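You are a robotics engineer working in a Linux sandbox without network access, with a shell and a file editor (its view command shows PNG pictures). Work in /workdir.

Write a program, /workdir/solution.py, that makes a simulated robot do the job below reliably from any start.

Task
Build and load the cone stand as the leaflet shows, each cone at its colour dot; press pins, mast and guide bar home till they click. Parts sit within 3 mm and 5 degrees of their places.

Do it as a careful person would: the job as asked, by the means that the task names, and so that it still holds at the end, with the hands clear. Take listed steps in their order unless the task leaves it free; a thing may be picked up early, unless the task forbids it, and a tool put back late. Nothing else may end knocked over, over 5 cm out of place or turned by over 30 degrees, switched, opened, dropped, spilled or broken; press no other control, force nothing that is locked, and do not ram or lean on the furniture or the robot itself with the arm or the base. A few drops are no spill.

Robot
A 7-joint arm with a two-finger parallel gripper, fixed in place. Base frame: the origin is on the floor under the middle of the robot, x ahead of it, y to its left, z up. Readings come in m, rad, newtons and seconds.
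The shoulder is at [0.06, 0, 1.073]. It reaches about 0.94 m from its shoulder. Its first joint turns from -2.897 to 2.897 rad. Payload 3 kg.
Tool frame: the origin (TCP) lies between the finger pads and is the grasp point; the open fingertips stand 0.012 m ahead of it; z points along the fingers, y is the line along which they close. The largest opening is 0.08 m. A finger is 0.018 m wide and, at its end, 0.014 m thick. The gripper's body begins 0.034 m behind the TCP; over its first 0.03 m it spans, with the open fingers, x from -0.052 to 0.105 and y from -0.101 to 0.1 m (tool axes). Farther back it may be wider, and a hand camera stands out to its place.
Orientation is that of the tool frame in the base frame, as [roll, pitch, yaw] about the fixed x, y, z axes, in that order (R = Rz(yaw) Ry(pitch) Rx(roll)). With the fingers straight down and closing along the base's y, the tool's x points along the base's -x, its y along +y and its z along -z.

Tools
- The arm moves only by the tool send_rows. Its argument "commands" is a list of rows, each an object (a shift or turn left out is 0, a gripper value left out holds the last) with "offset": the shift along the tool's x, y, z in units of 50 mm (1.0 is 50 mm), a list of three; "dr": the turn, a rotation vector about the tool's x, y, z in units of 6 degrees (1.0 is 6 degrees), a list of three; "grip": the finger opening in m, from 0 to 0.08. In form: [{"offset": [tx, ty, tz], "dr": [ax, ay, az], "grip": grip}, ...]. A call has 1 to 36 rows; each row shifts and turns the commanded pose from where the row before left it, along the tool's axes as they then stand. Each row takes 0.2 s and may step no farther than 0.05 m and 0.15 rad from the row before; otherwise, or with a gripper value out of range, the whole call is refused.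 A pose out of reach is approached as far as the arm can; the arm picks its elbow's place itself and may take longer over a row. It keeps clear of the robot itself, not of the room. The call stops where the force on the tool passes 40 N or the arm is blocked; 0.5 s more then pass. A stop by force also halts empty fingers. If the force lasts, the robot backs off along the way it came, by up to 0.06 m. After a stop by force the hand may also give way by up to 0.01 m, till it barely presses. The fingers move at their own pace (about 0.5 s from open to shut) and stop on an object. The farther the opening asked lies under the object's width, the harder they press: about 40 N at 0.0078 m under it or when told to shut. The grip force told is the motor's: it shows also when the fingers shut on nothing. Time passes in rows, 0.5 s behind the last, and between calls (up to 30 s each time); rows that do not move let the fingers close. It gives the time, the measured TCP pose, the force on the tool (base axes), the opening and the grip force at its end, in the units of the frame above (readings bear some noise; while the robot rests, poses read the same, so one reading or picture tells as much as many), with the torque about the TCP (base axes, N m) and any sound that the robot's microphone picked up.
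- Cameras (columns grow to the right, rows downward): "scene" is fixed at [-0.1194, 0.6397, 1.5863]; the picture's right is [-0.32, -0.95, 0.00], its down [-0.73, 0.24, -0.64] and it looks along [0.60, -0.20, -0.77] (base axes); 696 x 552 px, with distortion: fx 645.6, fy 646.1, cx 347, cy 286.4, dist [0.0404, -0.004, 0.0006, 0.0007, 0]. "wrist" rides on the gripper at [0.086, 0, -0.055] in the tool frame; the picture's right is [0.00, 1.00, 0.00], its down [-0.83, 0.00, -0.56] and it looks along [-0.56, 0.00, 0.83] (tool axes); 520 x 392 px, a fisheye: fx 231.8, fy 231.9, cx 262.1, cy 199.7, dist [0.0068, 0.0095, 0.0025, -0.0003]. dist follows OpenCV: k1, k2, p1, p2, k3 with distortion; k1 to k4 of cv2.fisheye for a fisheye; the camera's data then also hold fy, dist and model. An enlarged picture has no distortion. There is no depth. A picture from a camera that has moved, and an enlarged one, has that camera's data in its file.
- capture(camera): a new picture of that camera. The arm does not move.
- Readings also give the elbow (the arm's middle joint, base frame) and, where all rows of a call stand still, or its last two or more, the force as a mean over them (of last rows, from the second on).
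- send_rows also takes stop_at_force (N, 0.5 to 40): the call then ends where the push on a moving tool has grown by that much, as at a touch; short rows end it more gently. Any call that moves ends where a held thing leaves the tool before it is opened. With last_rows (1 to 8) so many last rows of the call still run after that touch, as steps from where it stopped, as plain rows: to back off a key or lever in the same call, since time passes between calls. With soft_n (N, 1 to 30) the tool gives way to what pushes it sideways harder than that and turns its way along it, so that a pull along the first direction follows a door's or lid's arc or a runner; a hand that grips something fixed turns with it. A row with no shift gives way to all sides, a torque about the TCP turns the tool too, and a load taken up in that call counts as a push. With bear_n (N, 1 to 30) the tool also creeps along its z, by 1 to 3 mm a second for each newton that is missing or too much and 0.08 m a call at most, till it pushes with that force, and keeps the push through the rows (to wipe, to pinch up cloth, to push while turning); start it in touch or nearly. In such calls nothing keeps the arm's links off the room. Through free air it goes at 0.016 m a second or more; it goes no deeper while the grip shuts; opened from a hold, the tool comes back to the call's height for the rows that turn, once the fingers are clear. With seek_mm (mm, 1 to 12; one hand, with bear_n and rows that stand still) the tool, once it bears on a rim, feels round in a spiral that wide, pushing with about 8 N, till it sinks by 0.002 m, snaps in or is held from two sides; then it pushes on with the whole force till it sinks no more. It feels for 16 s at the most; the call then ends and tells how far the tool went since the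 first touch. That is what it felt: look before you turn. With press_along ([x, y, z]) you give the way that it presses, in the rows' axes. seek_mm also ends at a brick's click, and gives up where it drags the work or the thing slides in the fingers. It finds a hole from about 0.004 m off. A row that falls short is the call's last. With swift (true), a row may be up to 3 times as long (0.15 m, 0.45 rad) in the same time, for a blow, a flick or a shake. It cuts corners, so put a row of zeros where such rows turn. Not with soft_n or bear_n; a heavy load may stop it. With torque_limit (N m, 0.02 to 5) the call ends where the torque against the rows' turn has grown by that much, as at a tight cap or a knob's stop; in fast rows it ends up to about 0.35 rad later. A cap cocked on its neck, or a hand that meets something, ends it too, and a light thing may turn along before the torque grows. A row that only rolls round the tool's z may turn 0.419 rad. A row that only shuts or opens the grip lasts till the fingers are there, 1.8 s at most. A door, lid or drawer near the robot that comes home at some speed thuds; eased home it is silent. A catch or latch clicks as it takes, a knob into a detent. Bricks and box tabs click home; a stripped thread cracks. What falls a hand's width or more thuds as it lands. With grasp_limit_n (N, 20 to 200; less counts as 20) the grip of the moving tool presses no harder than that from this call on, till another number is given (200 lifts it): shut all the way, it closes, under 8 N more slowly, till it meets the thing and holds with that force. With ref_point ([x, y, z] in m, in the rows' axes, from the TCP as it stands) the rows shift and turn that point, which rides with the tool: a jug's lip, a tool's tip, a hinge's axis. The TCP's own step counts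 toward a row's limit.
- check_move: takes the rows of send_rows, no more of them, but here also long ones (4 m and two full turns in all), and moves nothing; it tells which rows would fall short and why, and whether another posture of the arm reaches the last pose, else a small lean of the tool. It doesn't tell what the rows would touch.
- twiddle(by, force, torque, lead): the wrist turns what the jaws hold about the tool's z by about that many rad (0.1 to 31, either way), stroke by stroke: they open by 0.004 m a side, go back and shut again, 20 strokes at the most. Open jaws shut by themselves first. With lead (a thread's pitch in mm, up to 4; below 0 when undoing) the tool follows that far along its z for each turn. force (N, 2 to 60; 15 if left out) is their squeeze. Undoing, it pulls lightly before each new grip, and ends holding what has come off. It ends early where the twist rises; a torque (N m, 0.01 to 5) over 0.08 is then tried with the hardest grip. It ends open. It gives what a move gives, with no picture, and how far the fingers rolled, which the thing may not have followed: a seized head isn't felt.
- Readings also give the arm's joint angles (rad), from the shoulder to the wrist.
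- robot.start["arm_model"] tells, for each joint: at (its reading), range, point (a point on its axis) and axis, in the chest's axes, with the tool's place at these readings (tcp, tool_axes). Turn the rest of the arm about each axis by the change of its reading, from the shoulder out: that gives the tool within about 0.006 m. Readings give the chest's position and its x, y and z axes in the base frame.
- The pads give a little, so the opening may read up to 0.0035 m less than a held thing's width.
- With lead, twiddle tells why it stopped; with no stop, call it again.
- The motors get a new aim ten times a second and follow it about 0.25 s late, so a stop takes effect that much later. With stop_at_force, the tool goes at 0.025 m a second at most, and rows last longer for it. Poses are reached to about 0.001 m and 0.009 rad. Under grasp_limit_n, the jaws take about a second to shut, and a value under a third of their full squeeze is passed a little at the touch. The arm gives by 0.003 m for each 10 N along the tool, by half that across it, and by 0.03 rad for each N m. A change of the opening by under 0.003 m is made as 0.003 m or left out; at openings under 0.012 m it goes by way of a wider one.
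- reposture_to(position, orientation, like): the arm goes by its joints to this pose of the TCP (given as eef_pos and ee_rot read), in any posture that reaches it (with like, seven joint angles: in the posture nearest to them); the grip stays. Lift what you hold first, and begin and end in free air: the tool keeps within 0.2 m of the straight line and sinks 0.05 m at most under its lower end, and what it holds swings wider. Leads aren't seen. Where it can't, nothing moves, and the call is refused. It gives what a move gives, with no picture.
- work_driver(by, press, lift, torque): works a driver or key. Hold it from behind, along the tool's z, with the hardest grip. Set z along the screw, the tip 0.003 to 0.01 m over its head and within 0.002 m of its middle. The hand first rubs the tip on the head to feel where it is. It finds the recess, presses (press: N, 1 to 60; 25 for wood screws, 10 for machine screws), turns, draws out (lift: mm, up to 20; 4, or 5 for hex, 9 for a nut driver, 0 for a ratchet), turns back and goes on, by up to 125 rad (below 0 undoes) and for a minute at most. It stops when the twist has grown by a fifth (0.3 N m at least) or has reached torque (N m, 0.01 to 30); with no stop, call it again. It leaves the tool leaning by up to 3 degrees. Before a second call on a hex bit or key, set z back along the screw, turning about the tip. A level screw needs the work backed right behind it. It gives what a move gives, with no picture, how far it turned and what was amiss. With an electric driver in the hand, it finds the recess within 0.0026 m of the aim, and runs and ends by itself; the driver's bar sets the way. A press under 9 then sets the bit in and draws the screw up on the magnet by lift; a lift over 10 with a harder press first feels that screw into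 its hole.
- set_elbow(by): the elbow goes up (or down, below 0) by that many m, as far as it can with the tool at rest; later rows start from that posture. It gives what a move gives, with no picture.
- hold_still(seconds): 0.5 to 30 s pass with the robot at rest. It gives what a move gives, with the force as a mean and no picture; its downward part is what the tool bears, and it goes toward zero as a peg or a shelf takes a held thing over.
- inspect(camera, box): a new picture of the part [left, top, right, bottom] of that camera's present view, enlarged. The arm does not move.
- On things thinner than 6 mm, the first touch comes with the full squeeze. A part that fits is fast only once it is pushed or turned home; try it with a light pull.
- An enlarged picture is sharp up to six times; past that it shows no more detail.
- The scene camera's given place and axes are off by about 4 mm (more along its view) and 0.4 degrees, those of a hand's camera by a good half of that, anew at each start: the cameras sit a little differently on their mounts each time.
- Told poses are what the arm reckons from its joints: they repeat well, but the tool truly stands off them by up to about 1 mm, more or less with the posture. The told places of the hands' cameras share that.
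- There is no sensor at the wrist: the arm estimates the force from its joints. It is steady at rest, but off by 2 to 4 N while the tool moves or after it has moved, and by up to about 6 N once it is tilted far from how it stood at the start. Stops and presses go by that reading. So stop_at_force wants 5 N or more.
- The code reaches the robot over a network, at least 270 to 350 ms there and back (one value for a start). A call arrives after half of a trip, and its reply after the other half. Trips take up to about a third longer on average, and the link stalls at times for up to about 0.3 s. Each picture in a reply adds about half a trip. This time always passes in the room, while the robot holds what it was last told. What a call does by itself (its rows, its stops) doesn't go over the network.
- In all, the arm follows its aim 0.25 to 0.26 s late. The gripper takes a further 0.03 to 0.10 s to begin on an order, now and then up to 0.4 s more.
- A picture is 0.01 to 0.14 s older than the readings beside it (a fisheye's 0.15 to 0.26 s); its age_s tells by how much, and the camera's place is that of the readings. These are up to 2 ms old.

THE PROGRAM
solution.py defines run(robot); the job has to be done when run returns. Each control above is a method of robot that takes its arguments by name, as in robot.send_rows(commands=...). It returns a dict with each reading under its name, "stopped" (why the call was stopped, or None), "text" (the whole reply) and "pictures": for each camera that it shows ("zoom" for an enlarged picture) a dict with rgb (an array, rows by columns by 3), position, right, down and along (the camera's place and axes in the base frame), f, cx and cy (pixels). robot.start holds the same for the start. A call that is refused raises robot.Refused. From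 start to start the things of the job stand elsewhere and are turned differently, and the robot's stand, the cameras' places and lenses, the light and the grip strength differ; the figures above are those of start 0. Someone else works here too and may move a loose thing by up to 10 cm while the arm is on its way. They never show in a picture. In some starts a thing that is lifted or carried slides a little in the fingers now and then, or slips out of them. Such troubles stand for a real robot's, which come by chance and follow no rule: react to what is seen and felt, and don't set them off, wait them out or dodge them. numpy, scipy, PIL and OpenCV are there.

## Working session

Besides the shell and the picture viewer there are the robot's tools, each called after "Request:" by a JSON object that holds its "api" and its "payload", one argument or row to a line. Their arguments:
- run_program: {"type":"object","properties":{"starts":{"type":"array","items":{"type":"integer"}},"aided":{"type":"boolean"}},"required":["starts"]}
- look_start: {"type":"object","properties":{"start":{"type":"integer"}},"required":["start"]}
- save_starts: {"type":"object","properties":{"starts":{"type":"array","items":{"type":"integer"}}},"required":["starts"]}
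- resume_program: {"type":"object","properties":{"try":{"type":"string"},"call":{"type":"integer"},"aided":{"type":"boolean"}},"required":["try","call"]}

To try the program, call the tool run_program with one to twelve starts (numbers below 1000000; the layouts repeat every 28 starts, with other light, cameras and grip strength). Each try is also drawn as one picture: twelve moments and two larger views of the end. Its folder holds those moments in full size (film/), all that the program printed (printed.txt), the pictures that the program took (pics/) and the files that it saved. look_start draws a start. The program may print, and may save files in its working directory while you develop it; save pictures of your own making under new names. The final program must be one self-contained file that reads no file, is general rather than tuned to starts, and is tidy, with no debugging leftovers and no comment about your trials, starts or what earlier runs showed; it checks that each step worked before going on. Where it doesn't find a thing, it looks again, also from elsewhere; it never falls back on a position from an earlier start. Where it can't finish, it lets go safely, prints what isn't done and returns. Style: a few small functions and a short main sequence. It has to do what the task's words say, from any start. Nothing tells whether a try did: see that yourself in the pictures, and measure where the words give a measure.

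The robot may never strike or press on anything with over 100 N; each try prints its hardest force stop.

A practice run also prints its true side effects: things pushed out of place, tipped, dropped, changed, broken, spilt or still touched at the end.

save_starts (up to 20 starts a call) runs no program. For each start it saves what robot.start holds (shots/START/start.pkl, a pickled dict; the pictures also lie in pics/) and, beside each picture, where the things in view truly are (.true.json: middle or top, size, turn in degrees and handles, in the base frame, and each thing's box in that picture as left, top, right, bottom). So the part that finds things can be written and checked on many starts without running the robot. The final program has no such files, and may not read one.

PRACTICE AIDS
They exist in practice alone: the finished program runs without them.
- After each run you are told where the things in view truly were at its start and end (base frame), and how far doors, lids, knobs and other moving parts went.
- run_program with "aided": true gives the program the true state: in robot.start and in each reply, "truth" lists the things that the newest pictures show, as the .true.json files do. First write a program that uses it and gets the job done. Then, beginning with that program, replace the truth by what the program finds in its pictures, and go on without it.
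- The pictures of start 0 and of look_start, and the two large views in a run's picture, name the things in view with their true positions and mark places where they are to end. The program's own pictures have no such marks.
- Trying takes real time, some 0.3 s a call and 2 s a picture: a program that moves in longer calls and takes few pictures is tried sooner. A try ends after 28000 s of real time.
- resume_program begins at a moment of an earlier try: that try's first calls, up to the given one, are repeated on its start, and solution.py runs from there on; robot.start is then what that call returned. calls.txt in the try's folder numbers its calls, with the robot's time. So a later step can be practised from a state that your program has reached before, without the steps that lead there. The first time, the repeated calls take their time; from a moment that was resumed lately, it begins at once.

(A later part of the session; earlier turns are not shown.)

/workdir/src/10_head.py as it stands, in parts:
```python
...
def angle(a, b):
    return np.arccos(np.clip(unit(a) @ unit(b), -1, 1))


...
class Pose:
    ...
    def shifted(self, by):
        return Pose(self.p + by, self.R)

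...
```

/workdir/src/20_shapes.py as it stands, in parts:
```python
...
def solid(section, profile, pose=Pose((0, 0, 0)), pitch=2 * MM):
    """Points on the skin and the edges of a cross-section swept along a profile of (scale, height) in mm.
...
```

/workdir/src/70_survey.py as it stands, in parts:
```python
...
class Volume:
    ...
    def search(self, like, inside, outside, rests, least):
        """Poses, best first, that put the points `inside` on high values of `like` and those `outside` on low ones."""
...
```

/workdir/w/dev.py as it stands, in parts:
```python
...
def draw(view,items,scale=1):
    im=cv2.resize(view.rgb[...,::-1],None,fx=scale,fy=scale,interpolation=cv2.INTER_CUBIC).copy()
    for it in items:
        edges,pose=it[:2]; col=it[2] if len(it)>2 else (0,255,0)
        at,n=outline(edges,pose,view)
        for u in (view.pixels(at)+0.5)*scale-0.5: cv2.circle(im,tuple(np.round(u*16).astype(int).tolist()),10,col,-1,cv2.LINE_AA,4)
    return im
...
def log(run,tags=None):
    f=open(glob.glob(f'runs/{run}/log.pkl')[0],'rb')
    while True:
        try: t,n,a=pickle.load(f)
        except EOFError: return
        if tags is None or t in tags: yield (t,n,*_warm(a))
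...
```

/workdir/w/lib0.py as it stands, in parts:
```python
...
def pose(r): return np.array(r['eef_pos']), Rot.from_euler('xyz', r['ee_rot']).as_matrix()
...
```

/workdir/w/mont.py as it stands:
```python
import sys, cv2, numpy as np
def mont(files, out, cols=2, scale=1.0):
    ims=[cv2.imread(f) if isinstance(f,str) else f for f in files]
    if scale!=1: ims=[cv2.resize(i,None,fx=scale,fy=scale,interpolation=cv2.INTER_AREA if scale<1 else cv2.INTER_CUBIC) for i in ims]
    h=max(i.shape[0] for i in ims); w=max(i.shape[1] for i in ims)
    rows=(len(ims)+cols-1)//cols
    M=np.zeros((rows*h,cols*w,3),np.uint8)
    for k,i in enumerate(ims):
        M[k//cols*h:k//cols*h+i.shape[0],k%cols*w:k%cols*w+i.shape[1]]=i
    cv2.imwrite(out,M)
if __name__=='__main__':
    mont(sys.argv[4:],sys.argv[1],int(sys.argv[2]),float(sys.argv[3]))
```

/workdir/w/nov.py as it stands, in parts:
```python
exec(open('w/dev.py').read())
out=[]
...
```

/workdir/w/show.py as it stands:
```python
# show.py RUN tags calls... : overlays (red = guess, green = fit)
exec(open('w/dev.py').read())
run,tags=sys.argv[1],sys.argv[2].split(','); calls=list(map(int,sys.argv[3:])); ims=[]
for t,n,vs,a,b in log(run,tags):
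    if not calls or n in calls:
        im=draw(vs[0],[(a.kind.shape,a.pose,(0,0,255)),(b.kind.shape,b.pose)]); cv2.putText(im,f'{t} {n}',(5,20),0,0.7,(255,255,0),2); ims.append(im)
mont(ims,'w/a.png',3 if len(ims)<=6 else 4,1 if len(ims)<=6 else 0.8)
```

```bash
cd /workdir && cat > /tmp/s.py <<'E'
import glob,re,sys
for d in sorted(sum((glob.glob(f'runs/{p}*') for p in sys.argv[1:]),[])):
    L=open(d+'/notes.txt').read().split('\n'); cur=[]; out=[]
    for l in L:
        if 'PICK' in l or 'CHOOSE' in l:
            if sum('down' in x for x in cur)>1 or any('seek' in x for x in cur): out+=cur
            cur=[l[:70]]
        elif re.search(r'\] (hand|down|seek|check)',l): cur.append('     '+l[:120])
    print('==',d); print('\n'.join(out))
E
python /tmp/s.py 016 017_start36 017_start41 017_start40| grep -v "^$" | cut -c1-130 | head -90; python w/show.py 017_start41 hand 171 175 179 181
```

```text
== runs/016_start28
== runs/016_start29
== runs/016_start30
== runs/016_start32
== runs/016_start34
== runs/016_start35
== runs/017_start36
[187] PICK felt(307,38,-10|17^-175) cost 1.42 rise 0 5 7
     [195] hand q 0.62 0.62 [ 0.9  0.1 -0.3] [ 1.  -0.1 -0.3] [ 0.9  0.6 -0. ] 0.0479 3.2
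     [198] down 65.6 of 30.9 [-0.8  0.3] [-0.6, 0.6, -0.8] False -165 10
     [200] hand q 0.69 0.69 [ 0.1 -0.1 -0.6] [ 0.2  0.  -0.6] [-0.7  0.6  0. ] 0.0479 3.2
     [202] down 38.6 of 30.9 [-0.1  0. ] [-1.9, 0.2, -1.4] False 60 9
     [205] check q 0.70 [ 0.4 -0.2 -0.4] [-0.1  0.  57.3]
[681] PICK mast(166,128,83|0^155) cost 0.61 rise 0 -1 0
     [690] hand q 0.49 0.49 [-2.7 -0.1  2.4] [6.  0.1 2.2] [-0.   2.5 -0.2] 0.008 28.8
     [696] seek None
     [696] down 22.6 of 0.0 [-1.8  0.4] [-0.7, -2.7, 6.6] False 180 2
     [699] hand q 0.49 0.49 [ 1.4  0.1 -1.6] [-3.9  0.2 -1.5] [-0.  -1.5 -0. ] 0.008 28.9
     [701] down -0.4 of 0.0 [-0.9 -1.3] [-0.8, 0.4, 0.4] False 180 1
     [709] check q 0.65 [-0.9 -0.1 -0.3] [ 0.2 -0.  57.3]
== runs/017_start40
[103] PICK pin(-134,-102,21|0^-96) cost 0.81 rise 0 129 0
     [110] hand q 0.70 0.70 [ 0.7  0.1 -0.3] [ 1.   0.2 -0.3] [-0.1  0.2  0. ] 0.0077 34.9
     [112] down 23.5 of 0.0 [-0.3 -0.3] [-0.6, -0.5, 1.8] False 90 1
     [114] hand q 0.69 0.69 [ 0.2 -0.  -0.2] [ 0.6  0.1 -0.2] [-0.   0.3  0. ] 0.0077 34.9
     [116] down 23.2 of 0.0 [-0.3  0.2] [-0.8, 0.9, 1.8] False 90 0
     [118] hand q 0.65 0.65 [ 0.3 -0.  -0.2] [ 0.9  0.  -0.2] [-0.   0.4 -0. ] 0.0077 35.2
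     [121] down 23.6 of 0.0 [-1.5  1.5] [-2.8, 0.2, 2.9] False 90 0
== runs/017_start41
[69] PICK pin(-134,-102,21|0^135) cost 0.80 rise 0 105 0
     [78] hand q 0.49 0.49 [ 1.8 -0.1  4.6] [-2.5 -0.1  4.5] [ 0.  -3.2 -0. ] 0.0077 35.6
     [83] down 10.6 of 0.0 [ 0.8 -0.1] [1.2, 0.0, 0.3] False 75 4
     [87] hand q 0.50 0.51 [ 0.6  0.  -0.5] [ 0.9  0.  -0.5] [0.  0.3 0. ] 0.0077 36.2
     [92] down 11.3 of 0.0 [0.5 0.2] [0.7, 0.4, 1.1] False 75 4
     [96] hand q 0.51 0.51 [ 0.2 -0.1  0.1] [ 1.1 -0.1  0.1] [-0.   0.6 -0. ] 0.0077 36.2
     [98] down 11.4 of 0.0 [-0.4  0.2] [2.1, -0.5, 1.4] False 75 3
[164] PICK felt(328,38,-11|0^144) cost 0.68 rise 0 54 0
     [171] hand q 0.60 0.60 [ 2.4 -0.1  3. ] [ 2.3 -0.1  3. ] [ 0.  -0.4 -0. ] 0.0474 3.3
     [173] down 69.3 of 31.3 [-0.2  0.9] [2.2, 1.3, -0.3] False 120 1
     [175] hand q 0.56 0.56 [-0.4  0.  -2.6] [ 0.8 -0.  -2.6] [ 0.1  5.9 -0. ] 0.0474 3.2
     [177] down 58.2 of 28.3 [-0.3  0.9] [2.1, 0.1, -0.2] False 120 5
     [179] hand q 0.58 0.58 [-1.5 -0.1 -2. ] [ 0.5  0.  -2.4] [-0.6 12.3  0. ] 0.0474 3.4
     [183] hand q 0.47 0.47 [-0.1  0.   0.1] [-0.1  0.   0.1] [-0.1 -0.1  0. ] 0.0474 2.9
     [185] down 33.1 of 33.0 [-0.   0.7] [0.9, 0.4, 0.0] False -150 17
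     [188] check q 0.69 [-0.2 -0.8 -0.1] [-0.2 -0.  57.3]
[460] PICK hold(136,-118,-5|97^-130) cost 9.03 rise 9 -142 45
     [469] hand q 0.36 0.36 [-0.3 -0.2  0.2] [-1.2 -0.4  1.3] [ 0.9 -3.2  0. ] 0.0314 35.7
     [474] down 49.2 of 25.4 [-0.5 -0.1] [1.3, 0.5, 0.9] False 150 49
     [476] hand q 0.49 0.49 [1.6 0.2 2.1] [2.2 0.6 1.4] [-1.3  2.  -0. ] 0.0314 35.5
     [478] down 46.0 of 21.9 [ 0.3 -0.2] [0.2, 0.8, 1.0] False 150 51
     [482] hand q 0.34 0.57 [ 0.6  1.1 -3.7] [ 0.2 -0.9 -3.4] [ 6.5 -1.1  0.5] 0.0314 35.4
     [488] seek stopped in row 2: it sank and bears again, or is held from two sides; the commanded pose is now the measured 
     [488] down 0.2 of 29.1 [2.1 0.6] [1.3, 1.7, 1.5] False -135 50
     [491] check q 0.49 [-0.9 -1.  -0.3] [ 0.2  0.2 57.3]
```

View /workdir/w/a.png

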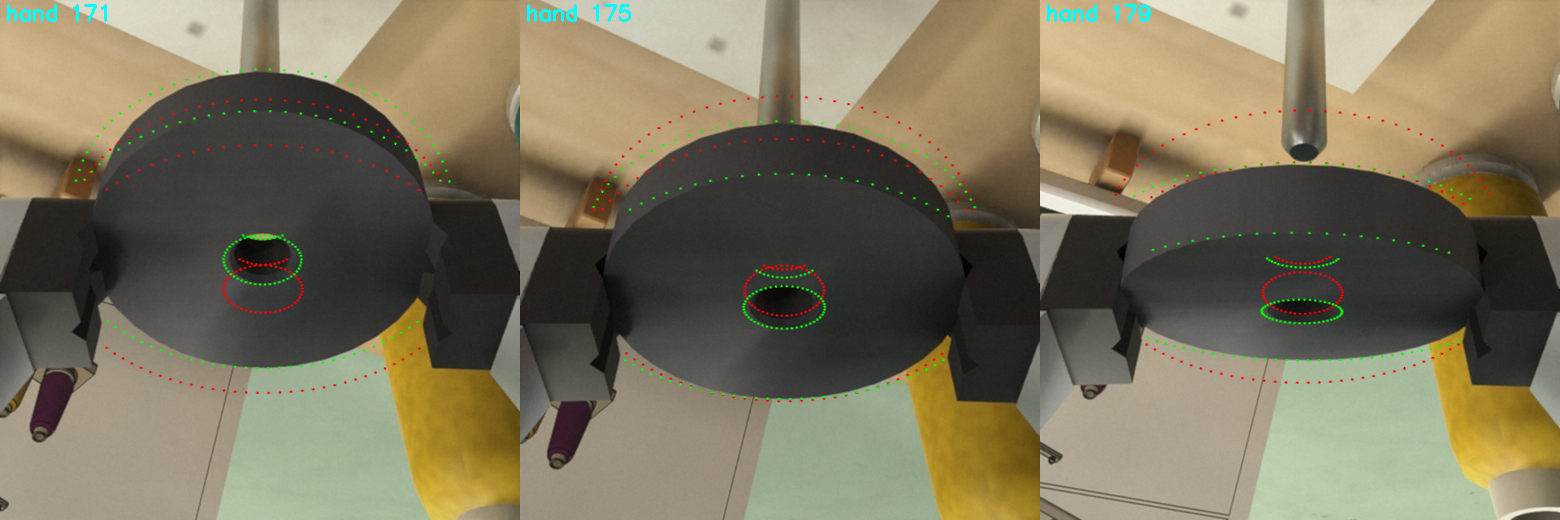

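```bash
cd /workdir && cat > /tmp/a.py <<'E'
exec(open('w/dev.py').read())
ims=[]
for run in ['017_start41','017_start36','016_start34']:
  k=0
  for t,n,vs,a,b in log(run,['hand']):
    if a.kind is PAD and n>186*(run=='017_start41') and k<2:
        k+=1
        im=draw(vs[0],[(SQUASHED_PAD,a.pose,(0,0,255)),(SQUASHED_PAD,b.pose)]); cv2.putText(im,f'{run} {n}',(5,20),0,0.7,(255,255,0),2); ims.append(im)
mont(ims,'w/a.png',3,1)
E
python /tmp/a.py; grep -h -A4 "PICK felt" runs/017_start*/notes.txt | grep hand | cut -c1-120
```

```text
[98] hand q 0.66 0.66 [ 1.9  0.  -1.3] [ 2.1 -0.  -1.3] [0.4 0.9 0. ] 0.0478 2.7
[165] hand q 0.61 0.61 [ 0.7 -0.  -0.5] [ 0.8 -0.  -0.5] [ 0.   0.5 -0. ] 0.0478 3.4
[180] hand q 0.72 0.72 [ 0.9 -0.  -0.3] [ 0.9 -0.  -0.3] [0.1 0.3 0. ] 0.0478 3.2
[195] hand q 0.62 0.62 [ 0.9  0.1 -0.3] [ 1.  -0.1 -0.3] [ 0.9  0.6 -0. ] 0.0479 3.2
[171] hand q 0.60 0.60 [ 2.4 -0.1  3. ] [ 2.3 -0.1  3. ] [ 0.  -0.4 -0. ] 0.0474 3.3
[196] hand q 0.54 0.54 [ 1.8 -0.1 -1.3] [ 2.  -0.1 -1.3] [-0.4  0.9  0. ] 0.0478 2.8
[208] hand q 0.55 0.55 [ 1.5 -0.1 -0.9] [ 1.6 -0.1 -0.9] [ 0.   0.6 -0. ] 0.0478 3.4
[286] hand q 0.59 0.59 [ 1.7 -0.1 -1.6] [ 2.  -0.1 -1.6] [0.2 1.1 0. ] 0.0477 3.3
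```

View /workdir/w/a.png

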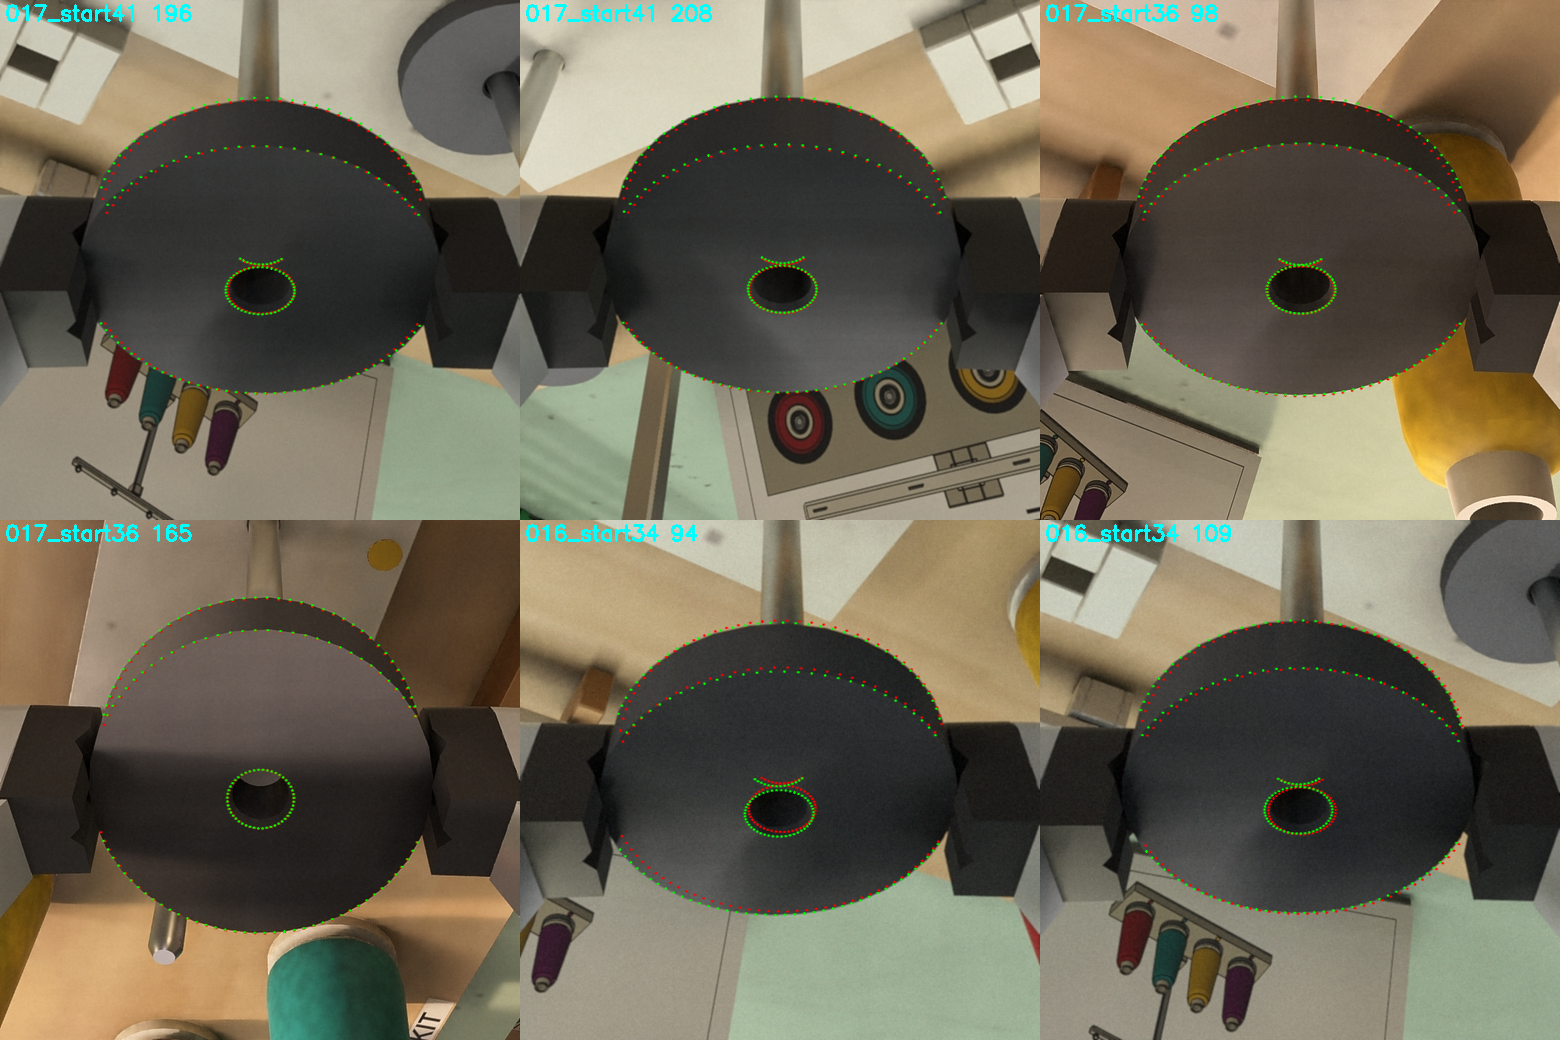

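```bash
cd /workdir && cat > /tmp/a.py <<'E'
exec(open('w/dev.py').read())
R=[(run,n,vs,a) for run in ['017_start41','017_start36','016_start34','016_start35','016_start30','017_start40'] for t,n,vs,a,b in log(run,['hand']) if a.kind is PAD and not (run=='017_start41' and 171<n<186)]
for sx,sy,ch in [(1,.85,5.5),(1,.865,5.5),(1.015,.85,5.5),(1.015,.865,5.5),(1.025,.865,5.5),(1.025,.85,5.5)]:
    sh=solid(ROUND*(sx,sy),[(4.5, 1), (ch, 0), (28, 0), (28, 8), (ch, 8), (4.5, 7)])
    out=[]
    for run,n,vs,a in R:
        tool=vs[0].told@LENS.inv
        p,q=fit(sh,a.pose,vs,tool,(1.5,.5,2.5),(1.5,6,0)); p,q=fit(sh,p,vs,tool,(1.5,.5,2.5),(1,2,0))
        out.append(np.r_[(tool.inv(p(Z*.004))-tool.inv(a.pose(Z*.004)))*1e3,q])
    out=np.array(out); print(sx,sy,len(out),np.median(out[1:],0),out[1:].std(0),'| 171:',out[0])
run,n,vs,a=R[0]; tool=vs[0].told@LENS.inv
for z in range(0,10):
    p,q=fit(SQUASHED_PAD,a.pose.shifted(tool.axis*z*MM),vs,tool,(.5,.3,.5),(1,3,0)); print(z,(tool.inv(p(Z*.004))-tool.inv(a.pose(Z*.004)))*1e3,q,angle(p.axis,a.pose.axis)/DEG)
E
python /tmp/a.py
```

```text
1 0.85 21 [ 0.8795 -0.023  -0.5302  0.5975] [0.7803 0.5503 0.7475 0.0462] | 171: [ 2.3925 -0.0751  2.973   0.5928]
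1 0.865 21 [-0.0577 -0.0074  0.2339  0.6014] [0.7914 0.5556 0.7496 0.043 ] | 171: [ 1.4135 -0.0874  3.7341  0.6435]
1.015 0.85 21 [ 0.5446 -0.0215 -0.3384  0.5942] [0.8071 0.5475 0.7555 0.0485] | 171: [ 2.2386 -0.079   3.0495  0.5635]
1.015 0.865 21 [-0.4056 -0.009   0.3999  0.6068] [0.7999 0.5526 0.7498 0.0437] | 171: [ 1.1272 -0.0869  3.9044  0.6167]
1.025 0.865 21 [-0.6354 -0.0107  0.5414  0.6008] [0.812  0.5496 0.7506 0.0454] | 171: [ 0.9738 -0.0861  3.9888  0.5964]
1.025 0.85 21 [ 0.3314 -0.0237 -0.2413  0.5821] [0.8269 0.5437 0.7614 0.0509] | 171: [ 2.191  -0.0736  3.0494  0.5419]
0 [ 0.6077 -0.0625  0.4007] 0.20614784162560718 7.57590419417692
1 [ 2.1856 -0.0678  3.0765] 0.5936068429929819 0.43480107213702046
2 [ 1.8379 -0.0743  3.3766] 0.588554249557614 0.7075941990035606
3 [ 1.413  -0.0873  3.7341] 0.5698746808689854 1.0222723733559105
4 [ 0.8875 -0.1195  4.1694] 0.537458155297544 1.3899154611853768
5 [ 0.3945 -0.1786  4.5734] 0.5106739497800377 1.729125304006396
6 [-0.0777 -0.1692  4.9502] 0.4849970884676433 2.049061225550466
7 [-0.6263 -0.2746  5.3956] 0.46318038910151516 2.4232277708867134
8 [-1.2102 -0.3319  5.8725] 0.42856820638390536 2.837957939545887
9 [-2.2575 -0.6066  6.9327] 0.36901697875092776 3.9210166550100305
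```

```bash
cd /workdir && cat > /tmp/a.py <<'E'
exec(open('w/dev.py').read())
import os
for d in sorted(glob.glob('runs/01[4-7]*')):
  run=d[5:]; last=None
  try:
   for t,n,vs,a,b in log(run,['hand','pick']):
    if t=='pick': first=True; continue
    tool=vs[0].told@LENS.inv
    la,lb=tool.inv@a.pose,tool.inv@b.pose; h=la.inv.p[2]
    dd=(lb(Z*h)-la(Z*h))*1e3
    if first and np.linalg.norm(dd)>2.6: print(run,n,a.kind.name,np.round(dd,1),np.round(Rotation.from_matrix(lb.R@la.R.T).as_rotvec()/DEG,1),'tool tilt',round(angle(tool.axis,-Z)/DEG),'g',np.round(-Z@tool.R,2),'axis',np.round(la.axis,2))
    first=False
  except Exception as e: print(run,e)
E
python /tmp/a.py
```

```text
015_start31 list index out of range
016_start34 167 holder [-0.1 -0.5  5.3] [-0.1 -0.   0. ] tool tilt 0 g [-0. -0.  1.] axis [ 0.  0. -1.]
017_start36 690 mast [-2.7 -0.1  2.4] [-0.   2.5 -0.2] tool tilt 0 g [-0.    0.01  1.  ] axis [ 0. -0. -1.]
017_start41 78 pin [ 1.8 -0.1  4.6] [ 0.  -3.2 -0. ] tool tilt 0 g [-0.  0.  1.] axis [ 0.01  0.   -1.  ]
017_start41 171 felt pad [ 2.4 -0.1  3. ] [ 0.  -0.4  0. ] tool tilt 0 g [-0.  0.  1.] axis [-0. -0. -1.]
017_start41 272 mast [ 3.2 -0.2 -1.6] [-0.  -0.8  0. ] tool tilt 60 g [-0.87 -0.01  0.5 ] axis [-0.5  -0.   -0.87]
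017_start41 455 holder [ 2.1 -1.3  1.7] [-5.1  0.7 -0.4] tool tilt 41 g [0.6  0.26 0.76] axis [-0.78  0.    0.62]
017_start41 564 holder [ 4.1 -0.6  3.8] [ -0.5 -15.2   0. ] tool tilt 60 g [0.86 0.   0.5 ] axis [-0.86  0.   -0.5 ]
017_start41 788 mast [-4.1 -0.1  3. ] [-0.1  1.2  0. ] tool tilt 30 g [0.51 0.   0.86] axis [-0.5   0.   -0.87]
```

```bash
cd /workdir && cat > /tmp/a.py <<'E'
exec(open('w/dev.py').read())
for run in ['017_start41','017_start36']:
  T={}; prev=None
  for t,n,*a in log(run,['hand','truth','pick']):
    if t=='truth': T=eval(a[0]); continue
    vs,a,b=a
    if b.kind is not PAD: continue
    tool=vs[0].told@LENS.inv
    c=min((np.array(th['centre']) for th in T if 'pad' in th['name']),key=lambda c:np.linalg.norm(c-b.middle))
    print(run[-2:],t,n,'prior-true',np.round((a.middle-c)@tool.R*1e3,1),'fit-true',np.round((b.middle-c)@tool.R*1e3,1),c)
E
python /tmp/a.py
```

```text
41 pick 166 prior-true [-0.3 -1.5  0. ] fit-true [-1.2 -0.1 -0. ] [0.705 0.179 0.76 ]
41 hand 171 prior-true [-0.2 -0.2 -4.7] fit-true [ 2.2 -0.3 -1.7] [0.363 0.466 0.861]
41 hand 175 prior-true [ 2.2 -0.8  0.5] fit-true [ 2.6 -0.8 -2.1] [0.363 0.468 0.866]
41 hand 179 prior-true [ 1.9 -0.8  1. ] fit-true [ 1.6 -0.8 -1.2] [0.364 0.467 0.866]
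41 hand 183 prior-true [ 1.5 -0.3 -1.2] fit-true [ 1.4 -0.2 -1. ] [0.361 0.466 0.865]
41 pick 191 prior-true [ 0.3 -1.8  0. ] fit-true [-0.4 -0.4 -0.1] [0.769 0.243 0.76 ]
41 hand 196 prior-true [ 0.3  0.1 -0.3] fit-true [ 2.2 -0.  -1.7] [0.418 0.41  0.865]
41 pick 203 prior-true [ 0.2 -1.2  0. ] fit-true [-0.8 -0.4 -0.2] [0.64  0.244 0.76 ]
41 hand 208 prior-true [-1.2  0.1 -0.4] fit-true [ 0.3 -0.  -1.3] [0.474 0.355 0.865]
41 pick 215 prior-true [ 1.6  0.1 -0.3] fit-true [-0.2  0.1 -0. ] [0.704 0.308 0.76 ]
41 pick 280 prior-true [-0.3  0.1  0. ] fit-true [-0.5 -0.  -0.2] [0.661 0.308 0.753]
41 hand 286 prior-true [-0.9  0.2  0.2] fit-true [ 1.1  0.1 -1.5] [0.529 0.3   0.866]
36 pick 93 prior-true [-0.6 -1.4 -0.9] fit-true [-0.8 -0.6 -0.5] [0.663 0.349 0.76 ]
36 hand 98 prior-true [-0.7 -0.8 -1. ] fit-true [ 1.3 -0.8 -2.3] [0.257 0.571 0.865]
36 pick 108 prior-true [-0.8 -0.9 -0.9] fit-true [-1.2 -0.1 -0.3] [0.599 0.285 0.76 ]
36 pick 160 prior-true [ 0.9 -0.9 -0.8] fit-true [-0.1 -0.8 -0.3] [0.534 0.35  0.76 ]
36 hand 165 prior-true [ 0.5 -0.7 -0.5] fit-true [ 1.2 -0.7 -1. ] [0.314 0.517 0.865]
36 pick 175 prior-true [ 1.4  0.3 -0.9] fit-true [ 0.7 -0.  -0.4] [0.598 0.414 0.76 ]
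36 hand 180 prior-true [-0.5 -1.1 -1.2] fit-true [ 0.4 -1.1 -1.6] [0.369 0.463 0.865]
36 pick 189 prior-true [-0.6  0.6 -1.2] fit-true [-1.   0.6 -0.2] [0.585 0.298 0.761]
36 hand 195 prior-true [-0.  -0.6  0.2] fit-true [ 0.9 -0.6 -0. ] [0.423 0.407 0.866]
36 hand 200 prior-true [-1.   0.2 -0.3] fit-true [-0.8  0.2 -0.9] [0.424 0.405 0.866]
```

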